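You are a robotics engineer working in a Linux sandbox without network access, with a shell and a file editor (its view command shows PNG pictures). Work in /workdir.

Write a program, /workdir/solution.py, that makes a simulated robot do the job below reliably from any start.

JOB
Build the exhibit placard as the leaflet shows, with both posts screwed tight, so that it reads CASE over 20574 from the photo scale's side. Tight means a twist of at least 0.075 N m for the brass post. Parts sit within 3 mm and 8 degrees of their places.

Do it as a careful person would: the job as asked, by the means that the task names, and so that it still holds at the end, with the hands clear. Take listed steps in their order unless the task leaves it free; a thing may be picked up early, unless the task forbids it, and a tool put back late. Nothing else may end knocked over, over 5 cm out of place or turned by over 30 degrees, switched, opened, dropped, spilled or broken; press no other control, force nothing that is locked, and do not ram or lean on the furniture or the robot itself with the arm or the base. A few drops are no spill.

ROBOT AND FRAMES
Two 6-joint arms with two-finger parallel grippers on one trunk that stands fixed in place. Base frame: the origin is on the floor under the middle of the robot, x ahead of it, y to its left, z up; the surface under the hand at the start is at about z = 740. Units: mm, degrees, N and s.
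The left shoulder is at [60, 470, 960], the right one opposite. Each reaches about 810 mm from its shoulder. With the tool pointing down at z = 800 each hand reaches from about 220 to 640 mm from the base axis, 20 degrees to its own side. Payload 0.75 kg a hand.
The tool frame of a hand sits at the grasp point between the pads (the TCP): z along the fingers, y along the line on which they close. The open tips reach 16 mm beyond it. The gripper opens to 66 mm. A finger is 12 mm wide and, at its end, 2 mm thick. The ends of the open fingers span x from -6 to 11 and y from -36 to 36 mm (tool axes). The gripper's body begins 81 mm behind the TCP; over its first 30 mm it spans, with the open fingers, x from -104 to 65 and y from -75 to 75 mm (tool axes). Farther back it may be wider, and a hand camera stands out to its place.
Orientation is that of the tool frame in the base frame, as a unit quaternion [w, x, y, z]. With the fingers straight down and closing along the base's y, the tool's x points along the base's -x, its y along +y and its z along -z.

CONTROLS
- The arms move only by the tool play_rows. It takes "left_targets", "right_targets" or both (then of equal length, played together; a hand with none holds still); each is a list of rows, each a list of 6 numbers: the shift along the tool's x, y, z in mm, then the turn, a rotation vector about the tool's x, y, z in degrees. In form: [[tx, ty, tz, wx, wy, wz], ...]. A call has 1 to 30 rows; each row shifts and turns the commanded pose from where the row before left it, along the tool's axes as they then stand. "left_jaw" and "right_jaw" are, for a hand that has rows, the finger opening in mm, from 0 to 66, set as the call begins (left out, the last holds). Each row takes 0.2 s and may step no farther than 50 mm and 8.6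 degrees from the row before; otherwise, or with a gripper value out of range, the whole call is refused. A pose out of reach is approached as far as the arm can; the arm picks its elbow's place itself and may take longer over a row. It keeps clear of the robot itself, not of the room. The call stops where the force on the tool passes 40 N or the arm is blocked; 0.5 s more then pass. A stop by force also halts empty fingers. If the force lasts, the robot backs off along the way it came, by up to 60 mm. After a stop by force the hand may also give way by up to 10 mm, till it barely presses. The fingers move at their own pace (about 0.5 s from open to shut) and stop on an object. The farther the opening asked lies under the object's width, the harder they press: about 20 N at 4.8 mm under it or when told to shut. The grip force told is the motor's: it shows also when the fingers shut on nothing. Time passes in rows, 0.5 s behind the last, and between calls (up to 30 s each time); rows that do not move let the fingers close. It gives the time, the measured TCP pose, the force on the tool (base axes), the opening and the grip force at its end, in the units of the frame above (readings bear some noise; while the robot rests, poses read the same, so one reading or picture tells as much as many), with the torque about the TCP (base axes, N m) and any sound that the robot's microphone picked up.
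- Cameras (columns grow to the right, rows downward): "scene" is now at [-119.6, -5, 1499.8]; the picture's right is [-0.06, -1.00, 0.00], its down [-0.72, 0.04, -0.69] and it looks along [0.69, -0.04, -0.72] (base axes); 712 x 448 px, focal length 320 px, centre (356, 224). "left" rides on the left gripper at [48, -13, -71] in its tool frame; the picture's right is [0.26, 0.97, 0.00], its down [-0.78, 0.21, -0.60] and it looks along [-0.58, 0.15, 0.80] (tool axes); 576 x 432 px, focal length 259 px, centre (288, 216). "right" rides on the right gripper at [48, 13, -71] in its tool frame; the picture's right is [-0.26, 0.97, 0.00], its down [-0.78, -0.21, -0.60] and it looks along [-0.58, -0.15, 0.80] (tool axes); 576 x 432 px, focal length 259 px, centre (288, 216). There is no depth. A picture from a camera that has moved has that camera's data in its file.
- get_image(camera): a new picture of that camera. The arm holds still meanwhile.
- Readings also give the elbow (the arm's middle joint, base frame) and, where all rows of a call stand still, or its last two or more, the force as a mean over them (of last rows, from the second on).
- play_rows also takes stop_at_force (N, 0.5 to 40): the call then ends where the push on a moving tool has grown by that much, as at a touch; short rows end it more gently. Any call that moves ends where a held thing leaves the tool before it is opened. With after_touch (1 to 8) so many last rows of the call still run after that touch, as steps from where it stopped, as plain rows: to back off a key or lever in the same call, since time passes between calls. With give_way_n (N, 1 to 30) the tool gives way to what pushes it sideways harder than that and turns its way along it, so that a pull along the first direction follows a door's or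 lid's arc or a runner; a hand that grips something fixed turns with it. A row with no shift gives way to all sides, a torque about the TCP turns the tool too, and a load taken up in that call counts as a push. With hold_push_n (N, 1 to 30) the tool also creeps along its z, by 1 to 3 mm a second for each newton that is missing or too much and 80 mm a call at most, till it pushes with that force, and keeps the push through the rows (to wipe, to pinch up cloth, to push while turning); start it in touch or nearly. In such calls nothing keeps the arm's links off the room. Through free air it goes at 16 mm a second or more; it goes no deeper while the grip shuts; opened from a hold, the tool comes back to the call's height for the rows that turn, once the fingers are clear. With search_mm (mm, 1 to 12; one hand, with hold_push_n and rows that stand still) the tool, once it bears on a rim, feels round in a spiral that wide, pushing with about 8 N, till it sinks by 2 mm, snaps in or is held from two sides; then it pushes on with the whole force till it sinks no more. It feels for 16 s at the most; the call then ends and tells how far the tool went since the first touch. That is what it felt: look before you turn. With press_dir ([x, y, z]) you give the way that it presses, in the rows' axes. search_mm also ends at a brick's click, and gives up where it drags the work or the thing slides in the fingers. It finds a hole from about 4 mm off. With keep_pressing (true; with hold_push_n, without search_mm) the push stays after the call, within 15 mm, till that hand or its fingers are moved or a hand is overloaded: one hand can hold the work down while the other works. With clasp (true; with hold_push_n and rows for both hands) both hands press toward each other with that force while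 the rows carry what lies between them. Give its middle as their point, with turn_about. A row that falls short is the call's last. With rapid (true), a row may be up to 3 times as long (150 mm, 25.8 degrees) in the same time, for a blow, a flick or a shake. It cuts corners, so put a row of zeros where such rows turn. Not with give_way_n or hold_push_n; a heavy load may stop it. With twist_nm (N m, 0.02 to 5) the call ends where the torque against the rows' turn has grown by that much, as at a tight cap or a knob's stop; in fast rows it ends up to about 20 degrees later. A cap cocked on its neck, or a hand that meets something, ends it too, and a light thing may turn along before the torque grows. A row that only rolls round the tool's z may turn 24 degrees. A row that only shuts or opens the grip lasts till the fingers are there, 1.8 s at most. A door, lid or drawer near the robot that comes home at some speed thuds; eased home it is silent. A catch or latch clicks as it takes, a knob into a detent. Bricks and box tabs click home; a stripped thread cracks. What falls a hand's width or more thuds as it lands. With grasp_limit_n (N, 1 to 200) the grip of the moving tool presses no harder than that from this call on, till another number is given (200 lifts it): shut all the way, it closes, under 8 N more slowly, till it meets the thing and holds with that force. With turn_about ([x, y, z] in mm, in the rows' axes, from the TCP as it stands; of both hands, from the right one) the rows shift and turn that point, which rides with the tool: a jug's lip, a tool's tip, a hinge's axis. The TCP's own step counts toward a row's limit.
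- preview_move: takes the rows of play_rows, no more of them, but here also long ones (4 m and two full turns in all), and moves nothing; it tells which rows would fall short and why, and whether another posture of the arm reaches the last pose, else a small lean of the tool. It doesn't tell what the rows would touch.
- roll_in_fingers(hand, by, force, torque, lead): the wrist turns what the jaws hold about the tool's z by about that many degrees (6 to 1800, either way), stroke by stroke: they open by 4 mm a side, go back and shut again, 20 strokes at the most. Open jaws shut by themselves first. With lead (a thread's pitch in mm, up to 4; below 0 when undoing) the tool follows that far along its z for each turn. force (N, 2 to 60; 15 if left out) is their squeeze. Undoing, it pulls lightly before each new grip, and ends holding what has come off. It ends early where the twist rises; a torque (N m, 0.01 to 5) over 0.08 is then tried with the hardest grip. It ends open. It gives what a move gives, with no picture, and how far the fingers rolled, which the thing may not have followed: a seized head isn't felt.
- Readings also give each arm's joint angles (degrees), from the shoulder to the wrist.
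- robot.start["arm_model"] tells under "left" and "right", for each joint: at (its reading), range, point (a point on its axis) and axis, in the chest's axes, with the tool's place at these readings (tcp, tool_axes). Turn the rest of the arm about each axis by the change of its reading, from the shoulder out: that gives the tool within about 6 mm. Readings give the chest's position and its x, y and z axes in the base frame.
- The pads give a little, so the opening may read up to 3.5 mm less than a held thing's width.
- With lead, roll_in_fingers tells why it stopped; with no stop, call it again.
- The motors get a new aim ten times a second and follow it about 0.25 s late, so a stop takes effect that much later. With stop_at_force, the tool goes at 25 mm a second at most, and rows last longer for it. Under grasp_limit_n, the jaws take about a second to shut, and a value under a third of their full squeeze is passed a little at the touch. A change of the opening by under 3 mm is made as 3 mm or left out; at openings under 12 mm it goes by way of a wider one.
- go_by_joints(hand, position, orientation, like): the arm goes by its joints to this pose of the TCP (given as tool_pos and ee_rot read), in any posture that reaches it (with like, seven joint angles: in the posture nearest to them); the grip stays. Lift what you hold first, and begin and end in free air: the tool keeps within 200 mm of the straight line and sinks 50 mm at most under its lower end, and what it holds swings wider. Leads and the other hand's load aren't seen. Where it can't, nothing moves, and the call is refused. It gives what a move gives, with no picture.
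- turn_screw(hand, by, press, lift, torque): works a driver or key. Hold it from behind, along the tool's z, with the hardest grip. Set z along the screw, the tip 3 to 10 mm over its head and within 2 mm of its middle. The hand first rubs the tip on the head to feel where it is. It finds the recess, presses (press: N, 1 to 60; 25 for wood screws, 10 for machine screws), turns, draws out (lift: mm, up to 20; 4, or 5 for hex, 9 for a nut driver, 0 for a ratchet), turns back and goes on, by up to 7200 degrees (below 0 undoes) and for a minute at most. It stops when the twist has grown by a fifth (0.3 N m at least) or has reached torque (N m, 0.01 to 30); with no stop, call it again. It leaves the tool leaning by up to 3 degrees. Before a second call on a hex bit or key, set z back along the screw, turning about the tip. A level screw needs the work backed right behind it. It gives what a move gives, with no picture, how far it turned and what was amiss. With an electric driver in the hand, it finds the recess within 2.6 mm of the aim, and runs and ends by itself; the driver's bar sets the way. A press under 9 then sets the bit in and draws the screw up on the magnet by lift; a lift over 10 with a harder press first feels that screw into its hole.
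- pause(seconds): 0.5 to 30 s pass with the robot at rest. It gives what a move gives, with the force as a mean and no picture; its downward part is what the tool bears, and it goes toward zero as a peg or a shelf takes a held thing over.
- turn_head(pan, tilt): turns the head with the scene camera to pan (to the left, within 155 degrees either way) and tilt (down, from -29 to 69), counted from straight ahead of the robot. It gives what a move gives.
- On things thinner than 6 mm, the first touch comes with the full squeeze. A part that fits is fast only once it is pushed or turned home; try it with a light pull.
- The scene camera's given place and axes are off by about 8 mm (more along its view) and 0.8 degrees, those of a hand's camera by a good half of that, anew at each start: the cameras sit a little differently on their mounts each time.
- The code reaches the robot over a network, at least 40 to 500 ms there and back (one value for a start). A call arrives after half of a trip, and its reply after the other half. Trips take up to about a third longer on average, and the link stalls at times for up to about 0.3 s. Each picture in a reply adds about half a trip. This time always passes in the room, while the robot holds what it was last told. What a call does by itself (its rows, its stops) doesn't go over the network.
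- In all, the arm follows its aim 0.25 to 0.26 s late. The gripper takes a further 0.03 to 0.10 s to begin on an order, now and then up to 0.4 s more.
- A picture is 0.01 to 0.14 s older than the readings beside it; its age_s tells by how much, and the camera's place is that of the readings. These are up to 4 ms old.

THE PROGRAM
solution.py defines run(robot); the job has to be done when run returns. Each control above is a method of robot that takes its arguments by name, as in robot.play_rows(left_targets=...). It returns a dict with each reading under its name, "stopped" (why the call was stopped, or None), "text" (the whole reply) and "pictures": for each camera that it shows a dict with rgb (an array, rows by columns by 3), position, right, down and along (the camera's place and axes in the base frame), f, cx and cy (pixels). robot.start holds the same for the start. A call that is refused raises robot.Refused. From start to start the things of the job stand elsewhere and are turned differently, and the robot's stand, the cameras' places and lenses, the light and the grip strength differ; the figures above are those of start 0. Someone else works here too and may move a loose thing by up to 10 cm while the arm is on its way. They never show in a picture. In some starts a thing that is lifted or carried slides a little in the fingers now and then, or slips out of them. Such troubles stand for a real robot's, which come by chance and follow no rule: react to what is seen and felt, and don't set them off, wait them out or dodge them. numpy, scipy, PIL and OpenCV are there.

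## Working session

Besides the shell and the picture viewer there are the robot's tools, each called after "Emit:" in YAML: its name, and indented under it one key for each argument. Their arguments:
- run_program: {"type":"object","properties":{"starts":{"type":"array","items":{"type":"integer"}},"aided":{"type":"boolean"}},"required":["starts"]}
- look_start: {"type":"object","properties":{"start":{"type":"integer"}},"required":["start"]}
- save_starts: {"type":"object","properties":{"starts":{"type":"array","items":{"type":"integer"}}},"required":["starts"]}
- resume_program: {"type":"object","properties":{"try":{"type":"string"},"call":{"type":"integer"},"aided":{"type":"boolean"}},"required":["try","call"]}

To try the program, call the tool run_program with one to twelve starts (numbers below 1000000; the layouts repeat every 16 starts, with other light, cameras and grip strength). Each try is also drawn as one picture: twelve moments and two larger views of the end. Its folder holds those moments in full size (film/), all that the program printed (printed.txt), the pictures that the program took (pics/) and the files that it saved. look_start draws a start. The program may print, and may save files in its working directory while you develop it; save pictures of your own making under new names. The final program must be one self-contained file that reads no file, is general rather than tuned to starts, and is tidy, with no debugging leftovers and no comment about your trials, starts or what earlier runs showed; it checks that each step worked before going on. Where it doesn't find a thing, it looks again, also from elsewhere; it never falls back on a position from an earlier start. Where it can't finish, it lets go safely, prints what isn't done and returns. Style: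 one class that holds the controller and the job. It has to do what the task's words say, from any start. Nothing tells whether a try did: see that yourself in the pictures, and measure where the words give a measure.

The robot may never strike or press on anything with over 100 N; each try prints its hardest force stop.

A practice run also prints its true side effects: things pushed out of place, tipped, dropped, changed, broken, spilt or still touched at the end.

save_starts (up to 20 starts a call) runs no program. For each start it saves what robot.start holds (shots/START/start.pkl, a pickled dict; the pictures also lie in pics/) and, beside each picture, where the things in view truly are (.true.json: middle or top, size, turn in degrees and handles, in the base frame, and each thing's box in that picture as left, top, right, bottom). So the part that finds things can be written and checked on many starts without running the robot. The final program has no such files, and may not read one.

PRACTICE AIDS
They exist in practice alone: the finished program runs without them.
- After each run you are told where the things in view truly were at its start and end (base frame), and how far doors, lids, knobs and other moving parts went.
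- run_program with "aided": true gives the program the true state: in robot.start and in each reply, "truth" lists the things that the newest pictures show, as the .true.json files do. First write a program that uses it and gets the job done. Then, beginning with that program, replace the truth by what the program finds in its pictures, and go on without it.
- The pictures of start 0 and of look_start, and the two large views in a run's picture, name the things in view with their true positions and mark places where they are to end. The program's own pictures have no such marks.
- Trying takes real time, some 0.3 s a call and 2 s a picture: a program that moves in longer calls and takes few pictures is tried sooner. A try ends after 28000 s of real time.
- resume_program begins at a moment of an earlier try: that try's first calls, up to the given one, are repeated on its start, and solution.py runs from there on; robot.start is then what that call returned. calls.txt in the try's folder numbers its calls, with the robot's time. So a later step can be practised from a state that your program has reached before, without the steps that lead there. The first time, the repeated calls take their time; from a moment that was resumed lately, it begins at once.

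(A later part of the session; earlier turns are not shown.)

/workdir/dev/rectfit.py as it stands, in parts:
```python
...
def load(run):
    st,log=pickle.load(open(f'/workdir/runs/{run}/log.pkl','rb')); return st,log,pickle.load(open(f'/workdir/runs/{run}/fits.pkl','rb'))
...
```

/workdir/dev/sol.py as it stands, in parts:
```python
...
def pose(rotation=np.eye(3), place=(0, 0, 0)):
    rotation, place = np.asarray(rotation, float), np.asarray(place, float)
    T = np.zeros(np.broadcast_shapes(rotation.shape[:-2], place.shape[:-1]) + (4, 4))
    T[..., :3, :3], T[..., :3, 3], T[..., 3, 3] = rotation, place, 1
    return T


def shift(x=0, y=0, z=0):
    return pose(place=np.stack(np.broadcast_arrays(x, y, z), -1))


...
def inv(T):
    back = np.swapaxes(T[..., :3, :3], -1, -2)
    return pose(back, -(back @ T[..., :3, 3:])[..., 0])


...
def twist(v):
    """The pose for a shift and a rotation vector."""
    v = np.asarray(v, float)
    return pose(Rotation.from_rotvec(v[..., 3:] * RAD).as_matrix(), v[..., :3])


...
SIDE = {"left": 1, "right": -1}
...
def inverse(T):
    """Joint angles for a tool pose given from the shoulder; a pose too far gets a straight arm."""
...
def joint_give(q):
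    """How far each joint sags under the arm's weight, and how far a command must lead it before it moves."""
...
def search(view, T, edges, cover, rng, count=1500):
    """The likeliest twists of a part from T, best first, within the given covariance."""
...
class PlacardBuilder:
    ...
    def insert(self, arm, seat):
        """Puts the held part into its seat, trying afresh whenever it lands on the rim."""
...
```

```bash
cd /workdir && for s in 0 8 15 10; do echo "== $s"; grep -h "WIND\|PUT" runs/016_start$s/notes.txt | cut -c1-200 | head -$([ $s = 0 ] && echo 22 || echo 12); done
```

```text
== 0
64 PUT [ 0.59 -0.26  0.45  0.44  1.47  0.23]
80 WIND n 42 nm 0.05 (np.float64(327.6881677654405), False) tz [-0.04, 0.11, 0.07, 0.07, -0.06, -0.05, -0.05] F [[-2.8, 2.9, 2.2], [-5.5, 5.1, 2.9], [0.7, -0.6, 6.0]] grip 20.3 11.2 11.2
90 WIND n 42 nm 0.05 (np.float64(326.8931416001149), False) tz [-0.03, 0.09, 0.09, 0.03, -0.07, -0.08, -0.09] F [[7.0, -6.1, -0.5], [1.6, -2.3, -0.1], [2.0, -4.4, 1.4]] grip 19.8 11.2 11.2
102 WIND n 42 nm 0.05 (np.float64(327.5396993623498), False) tz [0.04, 0.11, 0.06, 0.03, -0.07, -0.06, -0.04] F [[-5.6, 3.5, -0.1], [-10.2, 7.4, 4.2], [0.7, -1.8, 2.9]] grip 20.6 11.2 11.2
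111 WIND n 42 nm 0.05 (np.float64(327.5918743077349), False) tz [0.03, 0.12, 0.09, 0.09, -0.08, -0.07, -0.08] F [[6.5, -6.8, 0.4], [3.8, -4.9, -0.7], [4.2, -5.8, 1.2]] grip 20.6 11.2 11.2
121 WIND n 42 nm 0.05 (np.float64(155.10129310275528), True) tz [-0.04, -0.1, 0.01, -0.06, -0.09] F [[3.6, -3.7, 0.2], [0.3, -1.1, 1.4]] grip 20.0 10.9 9.2
130 WIND n 5 nm 0.07 (np.float64(31.31488014494845), False) tz [-0.1, 0.09, 0.05, -0.05] F [[-3.4, 2.9, -0.8], [1.6, -1.2, 3.6]] grip 20.0 11.2 11.5
137 WIND n 5 nm 0.09 (np.float64(31.63581894174042), False) tz [0.06, 0.1, 0.07, -0.11] F [[2.6, -2.9, 5.6], [4.0, -4.8, 6.7]] grip 20.2 11.2 11.2
146 WIND n 5 nm 0.11 (np.float64(31.364945204245178), False) tz [-0.06, 0.12, 0.07, -0.08] F [[-6.7, 6.0, 0.7], [0.3, -0.4, 3.2]] grip 20.1 11.2 11.2
155 WIND n 5 nm 0.14 (np.float64(31.447408026276598), False) tz [-0.06, 0.1, 0.06, -0.03] F [[1.4, -0.5, 4.1], [-0.2, 1.0, 3.4]] grip 20.5 11.2 11.2
193 PUT [ 0.56  0.03  0.14  2.68 -1.91  0.3 ]
206 WIND n 41 nm 0.05 (np.float64(319.46944358990044), False) tz [-0.06, 0.05, 0.05, -0.02, -0.04, -0.04, -0.06] F [[4.8, 4.0, 0.6], [-2.2, -0.3, -0.2], [3.0, 4.1, -2.0]] grip 20.2 11.2 11.2
216 WIND n 41 nm 0.05 (np.float64(319.5093235948178), False) tz [0.03, 0.13, 0.08, 0.01, -0.08, -0.07, -0.07] F [[5.8, 3.2, 0.2], [4.5, 2.1, 0.2], [3.7, 1.1, -1.2]] grip 20.1 11.2 11.2
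228 WIND n 41 nm 0.05 (np.float64(319.31991950131754), False) tz [0.09, 0.09, 0.08, 0.08, -0.07, -0.04, -0.02] F [[-1.5, -1.2, -2.4], [-0.1, 1.1, -0.2], [-0.1, 1.5, -4.5]] grip 19.9 11.2 11.2
237 WIND n 41 nm 0.05 (np.float64(319.4044696439381), False) tz [0.02, 0.07, 0.1, 0.06, -0.08, -0.07, -0.11] F [[-0.8, -1.4, 0.7], [1.3, 1.7, 4.9], [-0.2, -0.7, 0.6]] grip 19.9 11.2 11.2
247 WIND n 41 nm 0.05 (np.float64(319.16974507417507), False) tz [-0.04, 0.06, 0.13, 0.04, -0.02, -0.03, -0.06] F [[-4.4, -2.4, 0.2], [-4.1, -1.7, -0.1], [-2.4, -0.2, 4.0]] grip 20.1 11.2 11.2
256 WIND n 41 nm 0.05 (np.float64(95.51694983977), True) tz [-0.04, -0.13, -0.03, -0.01] F [[-2.0, -3.2, 1.3], [-0.3, 0.5, -0.6]] grip 20.3 11.2 11.2
264 WIND n 5 nm 0.07 (np.float64(31.232919356220762), False) tz [0.05, 0.15, 0.07, -0.13] F [[-4.6, -3.1, 1.8], [-3.7, -3.9, 0.0]] grip 20.1 11.2 11.2
271 WIND n 5 nm 0.09 (np.float64(31.18909278818453), False) tz [0.0, 0.18, 0.07, -0.06] F [[-5.5, -4.4, -0.6], [-4.5, -4.8, -0.1]] grip 20.2 11.2 11.2
278 WIND n 5 nm 0.11 (np.float64(31.096147933122122), False) tz [0.0, 0.18, 0.01, -0.03] F [[1.1, 2.1, 6.0], [-1.4, -0.3, 2.8]] grip 20.1 11.2 11.2
284 WIND n 5 nm 0.14 (np.float64(30.874752458659177), False) tz [-0.07, 0.13, 0.08, -0.06] F [[4.6, 2.8, 0.7], [4.8, 2.9, -0.9]] grip 20.7 11.2 11.2
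    rail=b.of('rail')[0]; seat=S(rail,base,0,ROW,PLATE+SHOULDER-STUB,POST-SHOULDER); b.put(rail,seat); tr(b,rail); b.say('PUT',b.offset(rail,seat))
== 8
73 PUT [-0.24 -0.57  0.33 -2.28 -0.88 -0.09]
85 WIND n 42 nm 0.05 (np.float64(327.2363704001175), False) tz [-0.07, 0.1, 0.07, 0.02, -0.05, -0.05, -0.06] F [[0.4, 0.3, 5.1], [-1.3, 1.9, 7.3], [-0.6, 0.6, 1.2]] grip 32.7 10.9 10.9
95 WIND n 42 nm 0.05 (np.float64(327.68960581889166), False) tz [-0.03, 0.11, 0.1, -0.01, -0.03, -0.04, -0.06] F [[4.3, -3.2, 0.1], [2.2, -2.5, 0.6], [4.3, -3.7, 0.2]] grip 33.1 10.9 10.9
104 WIND n 42 nm 0.05 (np.float64(327.5823103344485), False) tz [-0.01, 0.06, 0.03, -0.02, -0.05, -0.08, -0.05] F [[4.8, -3.1, -0.2], [1.5, -0.6, -0.3], [3.4, -1.7, 0.3]] grip 32.4 10.9 10.9
113 WIND n 42 nm 0.05 (np.float64(327.2195000001725), False) tz [0.0, 0.06, 0.06, 0.01, -0.1, -0.06, -0.07] F [[5.5, -3.3, -0.7], [3.6, -2.1, 0.1], [4.0, -3.2, 0.0]] grip 32.8 10.9 10.9
119 WIND n 42 nm 0.05 (np.float64(126.12560167718716), True) tz [-0.03, -0.18, -0.06, -0.12] F [[4.4, -3.3, -0.6], [-1.9, 0.8, -0.5]] grip 33.7 10.9 10.9
128 WIND n 5 nm 0.07 (np.float64(17.672422883808082), True) tz [0.03, -0.13, 0.03, -0.1] F [[-0.5, 0.1, 2.6], [-2.7, 1.8, -1.6]] grip 33.1 10.9 10.9
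134 WIND n 5 nm 0.09 (np.float64(16.324780253711477), True) tz [-0.09, -0.12, 0.02, -0.08] F [[0.2, -1.2, 0.4], [-2.1, 0.9, -1.9]] grip 33.1 10.9 10.9
140 WIND n 5 nm 0.11 (np.float64(16.563471767649233), True) tz [0.03, -0.14, -0.04, -0.06] F [[1.3, -0.4, 0.3], [-2.1, 1.3, -0.1]] grip 33.3 10.9 10.9
146 WIND n 5 nm 0.14 (np.float64(31.048587253770172), False) tz [-0.07, 0.17, 0.01, -0.06] F [[1.1, -0.6, 0.7], [0.3, -1.9, -0.7]] grip 33.0 10.9 10.9
180 PUT [ 0.13 -0.57  0.27 -2.58  0.23 -0.71]
191 WIND n 41 nm 0.05 (np.float64(319.30903058393983), False) tz [0.06, 0.09, 0.09, 0.03, -0.03, -0.07, -0.05] F [[-4.7, -2.4, 3.2], [2.5, 3.5, 8.5], [-3.3, -1.7, 2.0]] grip 32.6 10.9 10.9
== 15
64 PUT [ 0.42 -0.48  0.3  -2.76 -1.3  -0.18]
74 WIND n 13 nm 0.05 (np.float64(92.44907399884124), False) tz [0.1, 0.06, 0.02, -0.07] F [[8.8, -9.6, -0.2], [-9.8, 7.8, -1.4]] grip 32.7 11.0 11.0
81 WIND n 13 nm 0.05 (np.float64(91.69013445060124), False) tz [-0.09, 0.06, 0.02, -0.04] F [[-4.0, 5.1, 2.5], [-7.1, 5.7, -0.2]] grip 33.0 11.0 11.0
90 WIND n 13 nm 0.05 (np.float64(92.12425876352938), False) tz [0.06, 0.12, 0.04, -0.07] F [[7.4, -8.5, 0.5], [-11.2, 7.8, -2.9]] grip 33.7 11.0 11.0
99 WIND n 13 nm 0.05 (np.float64(92.51530365774114), False) tz [0.06, 0.07, 0.05, -0.04] F [[8.1, -10.1, -0.7], [-4.4, 1.1, -4.0]] grip 32.4 11.0 11.0
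105 WIND n 13 nm 0.05 (np.float64(92.24672210236189), False) tz [-0.05, 0.06, -0.01, -0.02] F [[8.0, -7.9, 0.6], [-8.8, 6.3, -2.0]] grip 32.9 11.0 11.0
114 WIND n 13 nm 0.05 (np.float64(92.51731199390127), False) tz [0.08, 0.1, -0.01, -0.06] F [[-0.2, 1.0, 2.9], [-6.0, 6.2, -0.2]] grip 33.5 11.0 11.0
121 WIND n 13 nm 0.05 (np.float64(92.0930314028541), False) tz [-0.03, 0.1, 0.01, -0.06] F [[-4.8, 3.8, -2.2], [-8.7, 5.8, -1.4]] grip 32.9 11.0 11.0
130 WIND n 13 nm 0.05 (np.float64(91.9498592540882), False) tz [-0.08, 0.09, 0.02, -0.09] F [[7.8, -8.1, -0.5], [-7.8, 6.1, -1.5]] grip 32.9 11.0 11.0
136 WIND n 13 nm 0.05 (np.float64(92.24600623778831), False) tz [0.01, 0.11, 0.02, -0.04] F [[5.9, -7.5, 0.5], [-8.0, 5.1, -2.7]] grip 33.1 11.0 11.0
144 WIND n 13 nm 0.05 (np.float64(92.33822318148749), False) tz [0.07, 0.07, -0.01, -0.06] F [[-4.4, 4.4, 3.2], [-5.8, 2.7, 1.7]] grip 33.2 11.0 11.0
153 WIND n 13 nm 0.05 (np.float64(91.96271639727613), False) tz [-0.04, 0.1, 0.02, -0.07] F [[-2.8, 3.8, 2.6], [-4.2, 3.5, 0.5]] grip 33.3 11.0 11.0
== 10
75 PUT [-0.16 -0.05  0.24 -0.17 -0.08  0.03]
87 WIND n 41 nm 0.05 (np.float64(319.17157001839666), False) tz [-0.07, 0.07, 0.05, 0.05, 0.01, -0.05, -0.06] F [[-1.7, 0.5, 3.0], [1.8, -0.5, 7.0], [-2.6, 0.7, -0.3]] grip 32.7 10.9 10.9
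98 WIND n 41 nm 0.05 (np.float64(319.4920221191178), False) tz [0.04, 0.07, 0.07, 0.02, -0.05, -0.09, -0.05] F [[0.7, -1.5, -0.4], [-3.2, 1.3, -1.6], [-3.3, 0.6, -3.4]] grip 32.9 10.9 10.9
110 WIND n 41 nm 0.05 (np.float64(320.0777787575371), False) tz [0.06, 0.09, 0.05, 0.05, -0.05, -0.08, -0.06] F [[-2.5, 1.0, 2.2], [-7.0, 2.5, -0.5], [-6.7, 2.8, 0.0]] grip 33.6 11.2 11.2
120 WIND n 41 nm 0.05 (np.float64(319.385469325198), False) tz [-0.02, 0.09, 0.09, 0.03, -0.1, -0.04, -0.07] F [[-1.2, 2.2, 2.8], [-2.0, 1.6, 0.3], [-1.9, 2.9, 2.2]] grip 33.2 11.2 11.2
130 WIND n 41 nm 0.05 (np.float64(153.82198612304308), True) tz [-0.09, -0.16, -0.04, -0.05, -0.01] F [[2.9, -1.8, -0.9], [3.6, -0.2, 2.1]] grip 33.2 10.9 11.2
139 WIND n 5 nm 0.07 (np.float64(31.56984140896524), False) tz [0.07, 0.16, 0.07, -0.07] F [[2.8, -1.1, 4.5], [0.2, 1.3, 4.9]] grip 32.7 11.2 11.2
145 WIND n 5 nm 0.09 (np.float64(18.756458855015495), True) tz [-0.07, -0.16, -0.08, -0.03] F [[-3.1, 1.8, 1.9], [-0.2, 1.1, -0.8]] grip 32.7 10.9 10.9
154 WIND n 5 nm 0.11 (np.float64(31.45866693929001), False) tz [-0.02, 0.08, 0.1, -0.06] F [[-5.9, 1.0, 0.1], [-6.0, 0.8, 0.5]] grip 33.8 10.9 10.1
163 WIND n 5 nm 0.14 (np.float64(31.61256064088035), False) tz [0.02, 0.17, 0.04, -0.09] F [[2.9, -1.0, -1.1], [3.9, -2.2, -0.7]] grip 33.1 10.9 10.9
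199 PUT [ 0.3  -0.22 -0.28 -2.74  0.14 -0.2 ]
209 WIND n 11 nm 0.05 (np.float64(76.69290134717318), False) tz [-0.04, 0.14, 0.03, -0.07] F [[-3.1, -2.4, -0.5], [-7.9, -6.5, -1.9]] grip 33.0 10.9 10.9
```

```bash
cd /workdir && for s in 0 2 7 8 15 10; do echo "== $s"; grep -h "PECK post" runs/016_start$s/notes.txt | sed 's/PECK post//; s/felt.*seen/seen/' | cut -c1-130 | head -$([ $s = 7 ] && echo 18 || echo 7); done
```

```text
== 0
52  6.8 aim [ 0. -8.] hover [ 2.17 -8.66  6.57] seen [-0.59 -7.79  6.76  0.25  0.5   0.34] F [-4.6 -4.3  2. ]
60  0.6 aim [ 0. -0.] hover [-0.44 -0.16  7.92] seen [ 0.49 -0.18  0.54  0.13  0.45  0.24] F [ -9.9 -11.1   6.9]
178  4.9 aim [ 0. -8.] hover [-0.22 -8.67  7.52] seen [-0.96 -7.32  4.88  0.01  0.13  0.16] F [ 1.9 -1.9  7.2]
189  0.2 aim [0. 0.] hover [-0.83  2.37  8.66] seen [ 0.25 -0.11  0.22  0.13 -0.23  0.27] F [ 1.  -2.3 11. ]
== 2
64  4.1 aim [ 0. -8.] hover [ 1.34 -7.46  7.78] seen [ 1.11 -7.48  4.02  0.17 -0.37 -0.14] F [-1.4  1.   7.1]
74  0.4 aim [0. 0.] hover [-0.5   0.78  7.04] seen [-0.73 -0.04  0.34  0.29 -0.49 -0.02] F [-4.8  6.1 10.2]
182  7.0 aim [ 0. -8.] hover [ 0.38 -7.86  7.94] seen [-1.12 -5.43  6.99  0.35  0.24 -0.3 ] F [-5.  -4.7  4.5]
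192  0.6 aim [-0. -0.] hover [-0.38  0.95  6.97] seen [ 0.61 -0.43  0.56  0.05 -0.08  0.18] F [-7.8 -7.   6.9]
== 7
53  4.6 aim [ 0. -8.] hover [-0.45 -8.73  9.31] seen [-1.56 -6.73  4.51  0.45  0.59  0.09] F [-8.1 -8.6  3.4]
61  3.9 aim [-0. -0.] hover [0.35 0.21 7.44] seen [-0.53  0.37  3.84  0.06  0.36 -0.04] F [-5.4 -7.   2.4]
70  4.7 aim [0. 0.] hover [-1.76  1.6   8.05] seen [-2.06  0.5   4.67  0.08  0.65 -0.04] F [3.1 3.4 2.2]
80  0.7 aim [ 0.36 -0.15] hover [0.67 0.45 5.75] seen [ 0.9  -0.05  0.66  0.05  0.41 -0.04] F [-8.5 -9.9  5.4]
194  5.9 aim [ 0. -8.] hover [ 0.04 -8.29  6.56] seen [-0.93 -7.39  5.83  0.06  0.54  0.27] F [-6.8 -4.2  6.8]
203  4.5 aim [-0.  0.] hover [ 0.06 -1.28  7.21] seen [-1.1   0.63  4.44  0.19  0.34  0.04] F [-4.9 -1.8  4.4]
210  4.8 aim [-0. -0.] hover [ 0.38 -0.18  7.63] seen [-1.41  2.06  4.75  0.16  0.51  0.  ] F [-5.9 -4.1  4.6]
219  4.8 aim [-0.26 -0.4 ] hover [-0.15  0.79  7.4 ] seen [-0.73  0.27  4.8   0.28  0.25 -0.12] F [-4.7 -4.1  4.4]
228  5.0 aim [0.05 0.73] hover [-0.03  0.58  8.39] seen [-0.98  2.47  4.96  0.06  0.57  0.21] F [-5.5 -2.4  5.3]
235  5.0 aim [-0.76 -0.17] hover [-0.81 -0.48  7.45] seen [-2.49  0.59  4.95  0.43  0.47  0.08] F [ 0.7 -1.1  6. ]
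243  5.1 aim [0.52 0.54] hover [0.39 0.6  7.63] seen [-0.8   0.95  5.09 -0.01  0.4  -0.28] F [-6.9 -3.5  5.4]
252  5.2 aim [ 0.41 -0.15] hover [-0.39  1.28  6.85] seen [-0.86  1.43  5.12 -0.04  0.43 -0.19] F [-0.7 -2.2  6.6]
261  5.1 aim [0.91 0.82] hover [0.3  1.7  7.19] seen [-0.18  0.85  5.1  -0.03  0.4  -0.14] F [-4.5 -4.   6.6]
270  5.2 aim [0.74 0.53] hover [-0.03 -0.1   6.05] seen [-1.78  0.73  5.13 -0.31  0.64 -0.06] F [-6.4 -3.3  5.6]
279  4.6 aim [ 0.99 -0.24] hover [2.66 1.14 7.26] seen [ 0.72  0.32  4.61 -0.22  0.09 -0.25] F [-5.1 -4.6  5.8]
288  5.1 aim [-0.05 -1.24] hover [ 0.62 -1.4   7.1 ] seen [-1.23  0.39  5.06 -0.01  0.28 -0.1 ] F [-5.2 -3.5  5.3]
297  5.3 aim [-0.14  0.03] hover [ 0.44 -0.09  6.56] seen [-1.11  2.61  5.27  0.36  0.17 -0.01] F [-6.4 -3.7  6.1]
== 8
61  4.9 aim [ 0. -8.] hover [ 0.23 -7.8   6.89] seen [ 1.47 -7.23  4.86 -0.09 -0.24 -0.21] F [-1.9  2.   9.5]
69  0.5 aim [ 0. -0.] hover [0.16 0.23 7.05] seen [-0.31 -0.21  0.54  0.03 -0.04 -0.08] F [-10.2   4.4  14.8]
166  4.9 aim [ 0. -8.] hover [ 0.29 -8.08  7.17] seen [-0.31 -7.28  4.9   0.02  0.04  0.19] F [-1.8 -2.1  6.8]
176  0.5 aim [0. 0.] hover [ 1.7  -0.27  6.22] seen [-0.18 -0.2   0.47  0.23  0.27 -0.7 ] F [-8.2 -8.4  9.3]
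== 15
51  7.2 aim [ 0. -8.] hover [-0.4  -8.22  7.2 ] seen [ 0.41 -6.42  7.16  0.43 -0.18 -0.36] F [-4.4 -5.4  3.8]
60  0.5 aim [0. 0.] hover [ 0.3  -0.13  7.41] seen [ 0.29 -0.14  0.49  0.14  0.12 -0.19] F [-12.4 -16.3   9.3]
251  4.0 aim [ 0. -8.] hover [-0.21 -8.74  7.13] seen [-0.44 -6.96  3.98  0.11  0.13 -0.34] F [-5.  -3.1  5. ]
259  0.0 aim [0. 0.] hover [-0.07 -0.01  7.28] seen [0.08 0.39 0.   0.11 0.24 0.14] F [-1.5  1.   3.5]
== 10
63  3.3 aim [ 0. -8.] hover [ 0.06 -7.83  7.55] seen [ 0.79 -6.86  3.33  0.3  -0.   -0.17] F [-3.9  2.3  9.9]
71  0.2 aim [-0.  0.] hover [0.17 0.17 7.64] seen [-0.1   0.37  0.14  0.76  0.15  0.08] F [-5.6  1.9 11.5]
186  5.0 aim [ 0. -8.] hover [ 0.51 -9.48  4.67] seen [-2.11 -6.66  4.97  0.54  0.44  0.08] F [-0.8  0.9  1.4]
195  0.0 aim [ 0. -0.] hover [-0.23 -0.17  6.69] seen [-0.04  0.26  0.01  0.29  0.05 -0.23] F [-5.2 -6.2  3.5]
```

```bash
cd /workdir && python3 - <<'E'
import re
for s in (0,8,10,15,2,7):
    L=open(f'runs/016_start{s}/notes.txt').read().split('\n'); out=[]
    for i,l in enumerate(L):
        if 'WIND' in l:
            m=re.search(r'nm (\S+) \(np.float64\(([\d.]+)\), (\w+)\) tz \[([^\]]*)\].*grip (\S+) (\S+) (\S+)',l)
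            ys=[re.search(r'yaw (\S+)',x).group(1) for x in L[i+1:i+6] if 'truth' in x and 'yaw' in x][:2]
            if m[1]!='0.05' or m[3]=='True': out.append('%s:%.0f%s tz%s y%s'%(m[1],float(m[2]),'*' if m[3]=='True' else '',m[4].split(', ')[1],'/'.join(y[:-2] for y in ys)))
    print(s,'grip',m[5],' | '.join(out))
E
grep -h "<play_rows>" runs/016_start8/notes.txt | grep -i twist | head -2 | cut -c1-420; grep -il "crack" runs/016_*/notes.txt; for s in 0 2 8 15 10; do echo "== $s"; grep -h "PECK [rt]" runs/016_start$s/notes.txt | sed 's/PECK//; s/felt.*seen/seen/' | cut -c1-130 | head -4; done
```

```text
0 grip 20.7 0.05:155* tz-0.1 y38/-98 | 0.07:31 tz0.09 y35/-98 | 0.09:32 tz0.1 y34/-98 | 0.11:31 tz0.12 y33/-98 | 0.14:31 tz0.1 y33/-98 | 0.05:96* tz-0.13 y-60/-98 | 0.07:31 tz0.15 y-60/-98 | 0.09:31 tz0.18 y-60/-98 | 0.11:31 tz0.18 y-60/-98 | 0.14:31 tz0.13 y-60/-98
8 grip 33.0 0.05:126* tz-0.18 y42/-80 | 0.07:18* tz-0.13 y39/-80 | 0.09:16* tz-0.12 y39/-80 | 0.11:17* tz-0.14 y39/-80 | 0.14:31 tz0.17 y39/-80 | 0.05:158* tz-0.14 y-58/-80 | 0.07:16* tz-0.14 y-66/-80 | 0.09:10* tz-0.19 y-66/-80 | 0.11:13* tz-0.12 y-67/-80 | 0.14:31 tz0.18 y-67/-80
10 grip 33.3 0.05:154* tz-0.16 y10/-88 | 0.07:32 tz0.16 y1/-88 | 0.09:19* tz-0.16 y-4/-88 | 0.11:31 tz0.08 y-4/-88 | 0.14:32 tz0.17 y-4/-88 | 0.05:21* tz-0.17 y-89/-94 | 0.07:4* tz-0.09 y-91/-94 | 0.09:31 tz0.17 y-92/-94 | 0.11:31 tz0.14 y-93/-94 | 0.14:31 tz0.12 y-93/-94
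15 grip 33.1 0.05:40* tz-0.08 y-37/-85 | 0.07:31 tz0.15 y-37/-85 | 0.09:19* tz-0.12 y-37/-85 | 0.11:30 tz0.15 y-37/-85 | 0.14:31 tz0.11 y-37/-85 | 0.05:140* tz-0.13 y180/-86 | 0.07:31 tz0.12 y173/-86 | 0.09:32 tz0.16 y173/-86 | 0.11:32 tz0.1 y171/-86 | 0.14:32 tz0.08 y169/-86
2 grip 33.0 0.05:119* tz-0.13 y90/-91 | 0.07:31 tz0.21 y73/-91 | 0.09:7* tz-0.14 y73/-91 | 0.11:31 tz0.22 y73/-91 | 0.14:31 tz0.23 y73/-91 | 0.05:159* tz-0.15 y75/-92 | 0.07:25* tz-0.12 y60/-92 | 0.09:31 tz0.18 y59/-92 | 0.11:31 tz0.22 y59/-92 | 0.14:32 tz0.17 y59/-92
7 grip 26.2 0.05:5* tz-0.11 y155/-93 | 0.07:31 tz0.1 y155/-93 | 0.09:31 tz0.17 y155/-93 | 0.11:31 tz0.16 y155/-93 | 0.14:31 tz0.14 y155/-93
== 0
310  rail 80.9 aim [ 0. -0.] hover [-2.07  1.79 91.37] seen [-0.04  0.2  80.69  0.13 -0.08 -0.01] F [8.3 8.1 0.1]
344  rail 4.2 aim [-0. -0.] hover [ 0.36 -0.74 87.84] seen [-0.31  0.82  4.04  0.24  0.05 -0.01] F [-5.8 -7.2  4.8]
368  rail 37.2 aim [0.31 0.05] hover [-0.43 -0.27 88.  ] seen [ 0.34  0.92 37.12 -0.23 -0.03  0.02] F [-0.1 -0.4  2.4]
375  rail 82.6 aim [0.01 0.02] hover [ 0.15  0.48 88.27] seen [ 0.11  0.31 82.44  0.02 -0.08 -0.21] F [-1.4 -2.6  8.1]
== 2
303  rail 101.9 aim [ 0. -0.] hover [ 4.1   4.04 98.2 ] seen [ 3.01  3.67 99.92  0.94 -0.81  0.01] F [-1.9  2.2 -1.1]
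311  rail 105.9 aim [-0.  0.] hover [ 1.91  2.44 91.96] seen [  4.07   4.78 102.21   1.82  -1.53  -0.12] F [ 10.5 -11.2  -0.1]
319  rail 102.0 aim [ 0.15 -0.16] hover [ 1.58  0.63 90.78] seen [ 6.05  3.41 98.3   1.03 -1.56  0.15] F [  9.1 -11.2  -0.2]
328  rail 93.2 aim [0.4  0.47] hover [ 3.55  3.4  94.48] seen [ 3.3   3.25 91.49  0.9  -0.7  -0.05] F [-2.8  3.6 -1.5]
== 8
290  rail 96.6 aim [-0. -0.] hover [ 2.12  1.04 90.19] seen [ 4.83  1.24 93.69  0.6  -1.22  0.12] F [ 8.  -9.1  0.2]
298  rail 89.9 aim [ 0. -0.] hover [ 0.53  0.54 88.5 ] seen [ 2.5   2.15 88.78  0.26 -0.48  0.1 ] F [ 3.7 -4.2 -2.6]
308  rail 90.1 aim [-0.38 -0.4 ] hover [ 3.45  1.21 90.99] seen [ 3.74  1.27 87.33  0.52 -1.17 -0.35] F [ 8.  -9.2  0.9]
318  rail 86.5 aim [-0.09  0.41] hover [ 2.84  1.93 92.31] seen [ 2.23  2.17 85.52  0.42 -0.43 -0.15] F [ 6.4 -7.2 -0.6]
== 15
393  rail 2.6 aim [-0. -0.] hover [ 0.57  0.13 87.42] seen [-0.63 -0.03  1.85 -0.26  0.31  0.17] F [-0.7 -2.   6.4]
426  title 3.2 aim [-0. -0.] hover [-0.91  0.82 28.91] seen [ 2.46  0.01  2.79 -0.1  -0.15 -0.21] F [ 0.4 -3.  12. ]
== 10
405  rail 91.3 aim [-0.  0.] hover [-0.58 -2.03 89.29] seen [ 2.59  2.37 89.95  0.54 -0.55 -0.08] F [ 7.2 -5.4 -1. ]
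414  rail 90.8 aim [ 0. -0.] hover [ 2.5   2.39 93.11] seen [ 0.95  2.3  90.22  0.22 -0.24 -0.04] F [ 0.5 -0.3 -2.7]
425  rail 82.4 aim [-0.11 -0.38] hover [ 2.34  0.44 91.68] seen [-0.07  2.37 81.13  0.59 -0.54  0.52] F [-8.   6.4  3.2]
446  rail 50.0 aim [-0.16 -0.36] hover [ 2.15 -0.84 87.86] seen [ 0.55  0.58 49.52 -0.13 -0.19 -0.  ] F [ 6.3 -5.2 -1.6]
```

```bash
cd /workdir && cat > dev/calls.py <<'E'
# python3 dev/calls.py RUN a b hand
import sys,pickle,numpy as np
np.set_printoptions(precision=1,suppress=True,linewidth=200)
st,log=pickle.load(open(f'/workdir/runs/{sys.argv[1]}/log.pkl','rb'))
for n in range(int(sys.argv[2]),min(int(sys.argv[3]),len(log))+1):
    name,a,r=log[n-1]
    if name!='play_rows': print(n,name,a if name!='go_by_joints' else '',r.get('refused','')); continue
    h='left' if 'left_targets' in a else 'right'; R=np.array(a[h+'_targets'])
    print(n,h[0],len(R),R.sum(0),a.get(h+'_jaw',''),'pos',np.array(r[h+'_tool_pos']),'q',np.delete(r[h+'_joint angles'],2),'F',np.array(r[h+'_force']),'gap',r[h+'_finger_gap'],r['stopped'] or '')
E
python3 dev/calls.py 016_start2 293 304; awk '$1>=288 && $1<=304' runs/016_start2/notes.txt | cut -c1-200; rm -f v/*.png; python3 dev/show.py 016_start2 295-303 3 1
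```

```text
293 l 23 [ -43.4   52.9 -138.     2.5    3.5  -72. ]  pos [403.3  58.8 943.1] q [51.8 37.7 55.8 -4.6 84.9 31.8] F [-6.2  7.  -2.5] gap 24.0 
294 l 23 [ -52.1  -23.3    9.6   -2.3    4.1 -106.5]  pos [463.5  59.7 936.6] q [ 45.5  60.9  13.1  -0.1 107.1 131.8] F [-1.6  1.1 -1. ] gap 24.0 
295 get_image {'camera': 'left'} 
296 l 3 [ 3.1  2.9 -8.2  2.4  1.8  1.1]  pos [465.4  58.5 930.9] q [ 45.6  54.5  27.   -0.5  97.8 131.8] F [ 5.8 -5.5 -1.8] gap 23.8 
297 get_image {'camera': 'left'} 
298 l 3 [-0.4  0.1  8.   0.3 -0.8  0.2]  pos [465.2  59.5 924.5] q [ 45.8  53.5  30.1  -1.3  95.7 131.8] F [10.7 -9.9 -0.1] gap 23.8 
299 l 3 [-1.   1.8 24.8 -1.8 -1.6  0.1]  pos [464.9  60.2 912.7] q [ 45.9  54.9  29.6  -1.5  96.1 131.8] F [-4.6  5.8 -0.6] gap 23.8 
300 l 2 [ -2.2  -3.3 -23.5   1.4   1.8  -0.5]  pos [464.9  58.1 920.9] q [ 45.9  54.   29.8  -1.   95.7 131.8] F [  9.1 -10.1   0.9] gap 23.8 
301 l 3 [-2.4  1.6 20.  -1.5 -1.7  0.2]  pos [464.3  59.4 919.1] q [ 45.8  54.1  29.9  -1.2  96.  131.8] F [-1.7  2.8 -0.6] gap 23.8 
302 l 4 [-0.2  0.  -5.3 -0.1 -0.1 -0.1]  pos [463.9  60.4 920.9] q [ 45.8  54.6  28.5  -1.3  97.3 131.7] F [-1.9  2.2 -1.1] gap 23.8 
303 get_image {'camera': 'left'} 
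304 l 2 [  0.3  -1.6 -17.8   1.6   1.3   0.1]  pos [464.3  60.6 924.3] q [ 45.8  54.6  27.9  -1.3  97.9 131.7] F [-1.6  2.5 -3.2] gap 23.8 
292    track l rail 10 True  0.96 n202 s2 [-0.4 -0.4  0.5 -2.7  0.  -0. ]
295    track l base 0 True  1.00 n23 s1 [-0.1 -1.6 -0.1 -0.1 -0.   0. ]
295    track l rail 10 True  0.70 n147 s0 [-0.  -0.1 -0.   0.2 -0.   0. ] 0.71 n149 s0 [-0.  -0.   0.   0.3 -0.   0. ]
297    track l base 0 True  1.00 n22 s0 [-0.   0.4  0.   0.   0.  -0. ]
297    track l rail 10 True STRAYED 0.64 n132 s0 [-0.  -0.   0.1  0.1  0.1  0. ] 0.71 n144 s1 [-0.7 -0.3  2.1  0.2  0.8  0.1]
303    track l base 0 True  1.00 n22 s0 [ 0.  -0.3 -0.  -0.  -0.  -0. ]
303    track l rail 10 True  0.72 n147 s0 [ 0.   0.  -0.1  0.1 -0.   0. ] 0.71 n145 s0 [-1.3 -0.1  0.5  0.2 -0.   0.1]
303    truth [464.0, 61.0, 912.0] yaw 88.0 tilt 2 [902.0, 922.0] est [464.62  61.12 912.98] 88 1
303 PECK rail 101.9 aim [ 0. -0.] hover [ 4.1   4.04 98.2 ] felt [ 3.01  3.51 99.98] seen [ 3.01  3.67 99.92  0.94 -0.81  0.01] F [-1.9  2.2 -1.1]
[295, 297, 303]
```

View /workdir/v/a.png

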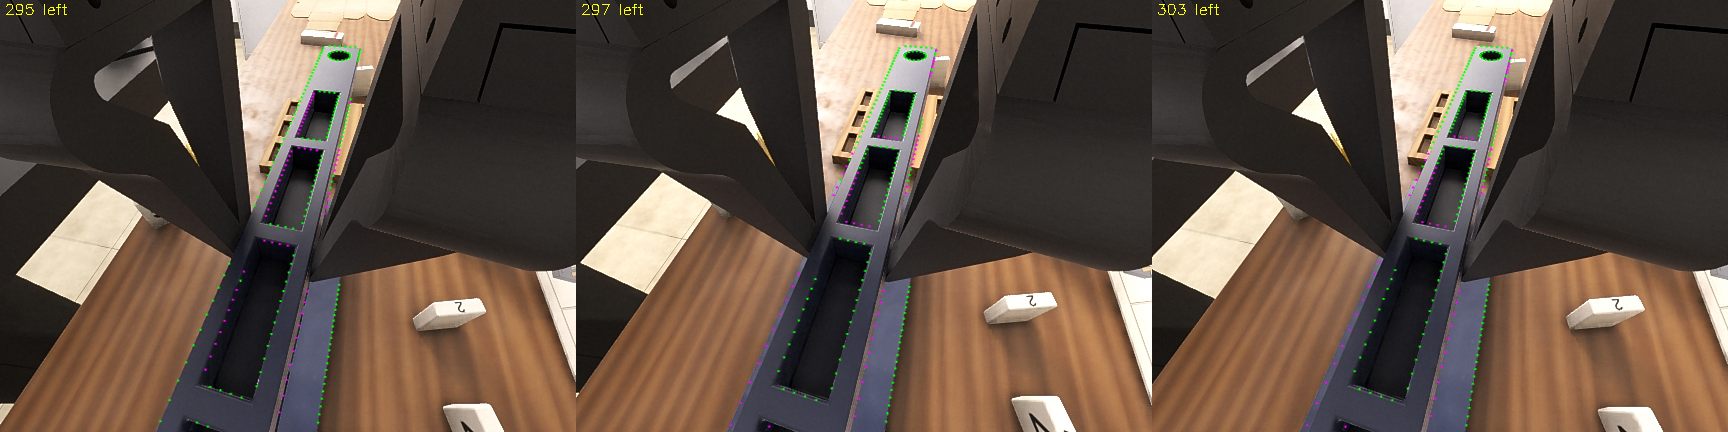

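```bash
cd /workdir && cat > dev/cmdq.py <<'E'
# python3 dev/cmdq.py RUN a b hand : commanded against measured joints
import sys,pickle; sys.path.insert(0,'/workdir/dev')
from sol import *
def series(run,h):
    st,log=pickle.load(open(f'/workdir/runs/{run}/log.pkl','rb')); sh=shift(*np.round(st['chest position'])+[60,470*SIDE[h],0]); C=None; f=-SIDE[h]; out=[]
    for n,(name,a,r) in enumerate(log,1):
        if 'refused' in r or name=='get_image': continue
        P=lambda p,o:pose(Rotation.from_quat([*o[1:],o[0]]).as_matrix(),p)
        if name=='go_by_joints' and a['hand']==h: C=P(a['position'],a['orientation'])
        elif name=='play_rows' and h+'_targets' in a and C is not None:
            for row in a[h+'_targets']: C=C@twist(row)
            if r['stopped'] or 'out of reach' in r['text']: C=P(r[h+'_tool_pos'],r[h+'_ee_rot']); out.append((n,None,None,None)); continue
            out.append((n,inverse(inv(sh)@C),np.delete(r[h+'_joint angles'],2)*[f,1,1,f,1,f],r[h+'_joint angles'][2]))
    return out
if __name__=='__main__':
  for n,c,q,j3 in series(sys.argv[1],sys.argv[4]):
    if int(sys.argv[2])<=n<=int(sys.argv[3]): print(n,'stop' if c is None else '%s %s %s sag %s'%(np.round(c,1),np.round(q-c,2),j3,np.round(joint_give(q)[0][1:3],2)))
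E
python3 dev/cmdq.py 016_start2 286 304 left; python3 dev/cmdq.py 016_start8 278 290 left;python3 dev/cmdq.py 016_start0 298 310 left;python3 dev/cmdq.py 016_start0 298 310 right
```

```text
287 [-55.9  40.1  90.5   9.   45.9  30.5] [-0.3  -0.23 -1.26  0.41  0.98 -0.84] 0.0 sag [1.23 0.4 ]
288 [-55.8  40.3  90.4   9.   45.9  30.5] [-0.3  -0.34 -0.95  0.29  0.55 -0.85] 0.0 sag [1.23 0.4 ]
289 [-55.8  40.4  90.4   9.   46.3  30.5] [-0.2  -0.02 -0.95  0.14  0.86 -0.64] 0.0 sag [1.23 0.4 ]
290 [-55.8  40.4  90.4   9.   46.3  30.5] [-0.1  -0.02 -0.95 -0.06  0.76 -0.34] 0.0 sag [1.23 0.4 ]
291 [-55.7  35.7  89.4   8.5  49.9  31.3] [-0.07  1.64 -0.17 -0.15  0.42 -0.19] 0.0 sag [1.22 0.41]
293 [-51.6  37.3  56.3   4.5  84.2 -31.9] [-0.17  0.36 -0.46  0.11  0.65  0.13] 0.0 sag [1.33 0.51]
294 [ -45.5   57.    20.7    0.3  103.  -131.9] [-0.03  3.91 -7.62 -0.23  4.08  0.11] 0.0 sag [1.48 0.49]
296 [ -46.    50.9   30.9    0.6   95.9 -131.3] [ 0.4   3.57 -3.94 -0.11  1.88 -0.48] 0.0 sag [1.46 0.51]
298 [ -46.2   51.    32.4    1.4   94.7 -131.3] [ 0.43  2.53 -2.31 -0.11  1.   -0.45] 0.0 sag [1.46 0.51]
299 [ -46.2   53.4   32.4    1.4   94.6 -131.3] [ 0.33  1.46 -2.81  0.06  1.45 -0.45] 0.0 sag [1.46 0.51]
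300 [ -45.8   51.1   32.4    1.    94.7 -131.3] [-0.14  2.91 -2.61 -0.02  1.01 -0.46] 0.0 sag [1.46 0.51]
301 [ -45.8   53.1   32.4    1.3   95.  -131.2] [-0.04  1.01 -2.51 -0.13  1.01 -0.6 ] 0.0 sag [1.46 0.51]
302 [ -45.8   53.5   30.6    1.3   96.5 -131.2] [-0.04  1.1  -2.11 -0.03  0.82 -0.47] 0.0 sag [1.46 0.51]
304 [ -45.7   51.5   31.1    1.4   95.9 -131.1] [-0.05  3.14 -3.22 -0.11  2.   -0.58] 0.0 sag [1.46 0.51]
278 [ -66.2   55.    55.2   -0.2   68.6 -152. ] [ 0.71  2.2  -1.74  0.91  0.65 -0.83] 0.0 sag [1.44 0.48]
279 [ -66.2   52.2   52.8   -0.2   71.4 -151.9] [ 0.7   2.75 -1.44  0.82  1.13 -0.69] 0.0 sag [1.45 0.49]
281 [ -47.6   43.7   44.4   -0.4   91.2 -145.9] [ 0.38  0.82 -2.52  0.34  1.42 -0.77] 0.0 sag [1.39 0.51]
283 [ -46.9   43.9   47.7    0.2   87.8 -145.9] [-0.01  0.51 -1.57  0.02  0.75 -0.76] 0.0 sag [1.39 0.51]
285 [ -47.4   44.3   48.7    0.5   87.  -145.9] [ 0.55  0.19 -1.02  0.1   0.24 -0.66] 0.0 sag [1.39 0.51]
286 [ -47.6   44.6   48.7    0.5   87.6 -146.5] [ 0.66  0.22 -1.02  0.22  0.6  -0.16] 0.0 sag [1.39 0.51]
287 [ -47.6   44.6   48.7    0.5   87.2 -146.5] [ 0.74  0.62 -1.31  0.18  1.06 -0.18] 0.0 sag [1.39 0.51]
288 [ -47.7   42.6   48.7    0.5   87.  -146.5] [ 0.59  2.33 -1.31  0.39  0.9  -0.38] 0.0 sag [1.39 0.51]
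289 [ -47.1   42.6   48.9    0.1   86.8 -146.6] [ 0.03  2.02 -1.53  0.45  0.64 -0.34] 0.0 sag [1.39 0.51]
298 [ 45.9  51.1  32.7   5.6  84.8 -37.6] [ 0.33 -0.13 -0.23  0.01  0.72 -0.29] 0.0 sag [1.46 0.52]
300 [ 45.8  48.5  39.2   5.2  80.1 -38.3] [ 0.24  1.22 -0.34  0.24  0.51 -0.31] 0.0 sag [1.45 0.53]
302 [ 46.3  50.3  40.5   5.   78.6 -38.5] [-0.41 -0.2  -0.68  0.01  0.84 -0.2 ] 0.0 sag [1.45 0.53]
303 [ 46.4  48.4  40.7   5.   78.3 -38.5] [-0.33  1.66 -0.34 -0.05  0.75 -0.23] 0.0 sag [1.45 0.52]
304 [ 46.4  48.4  39.7   5.3  78.4 -38.5] [-0.33  0.96  0.64 -0.35  0.52 -0.23] 0.0 sag [1.45 0.53]
305 [ 46.4  50.3  39.5   5.3  78.6 -38.5] [-0.33 -0.81  0.85 -0.19 -0.45 -0.23] 0.0 sag [1.45 0.53]
306 [ 46.4  50.3  39.2   5.3  79.1 -38.5] [-0.33 -0.31  0.66 -0.23  0.17 -0.23] 0.0 sag [1.45 0.53]
307 [ 46.   50.3  40.8   5.3  78.2 -38.7] [ 0.13  0.01 -0.87 -0.15  0.8  -0.39] 0.0 sag [1.45 0.53]
308 [ 46.   48.6  41.5   5.5  77.5 -38.9] [ 0.13  1.5  -0.87 -0.06  0.83 -0.25] 0.0 sag [1.45 0.53]
309 [ 46.   48.7  42.1   5.3  76.8 -38.9] [ 0.13  0.99 -0.04 -0.06  0.23 -0.21] 0.0 sag [1.45 0.53]
```

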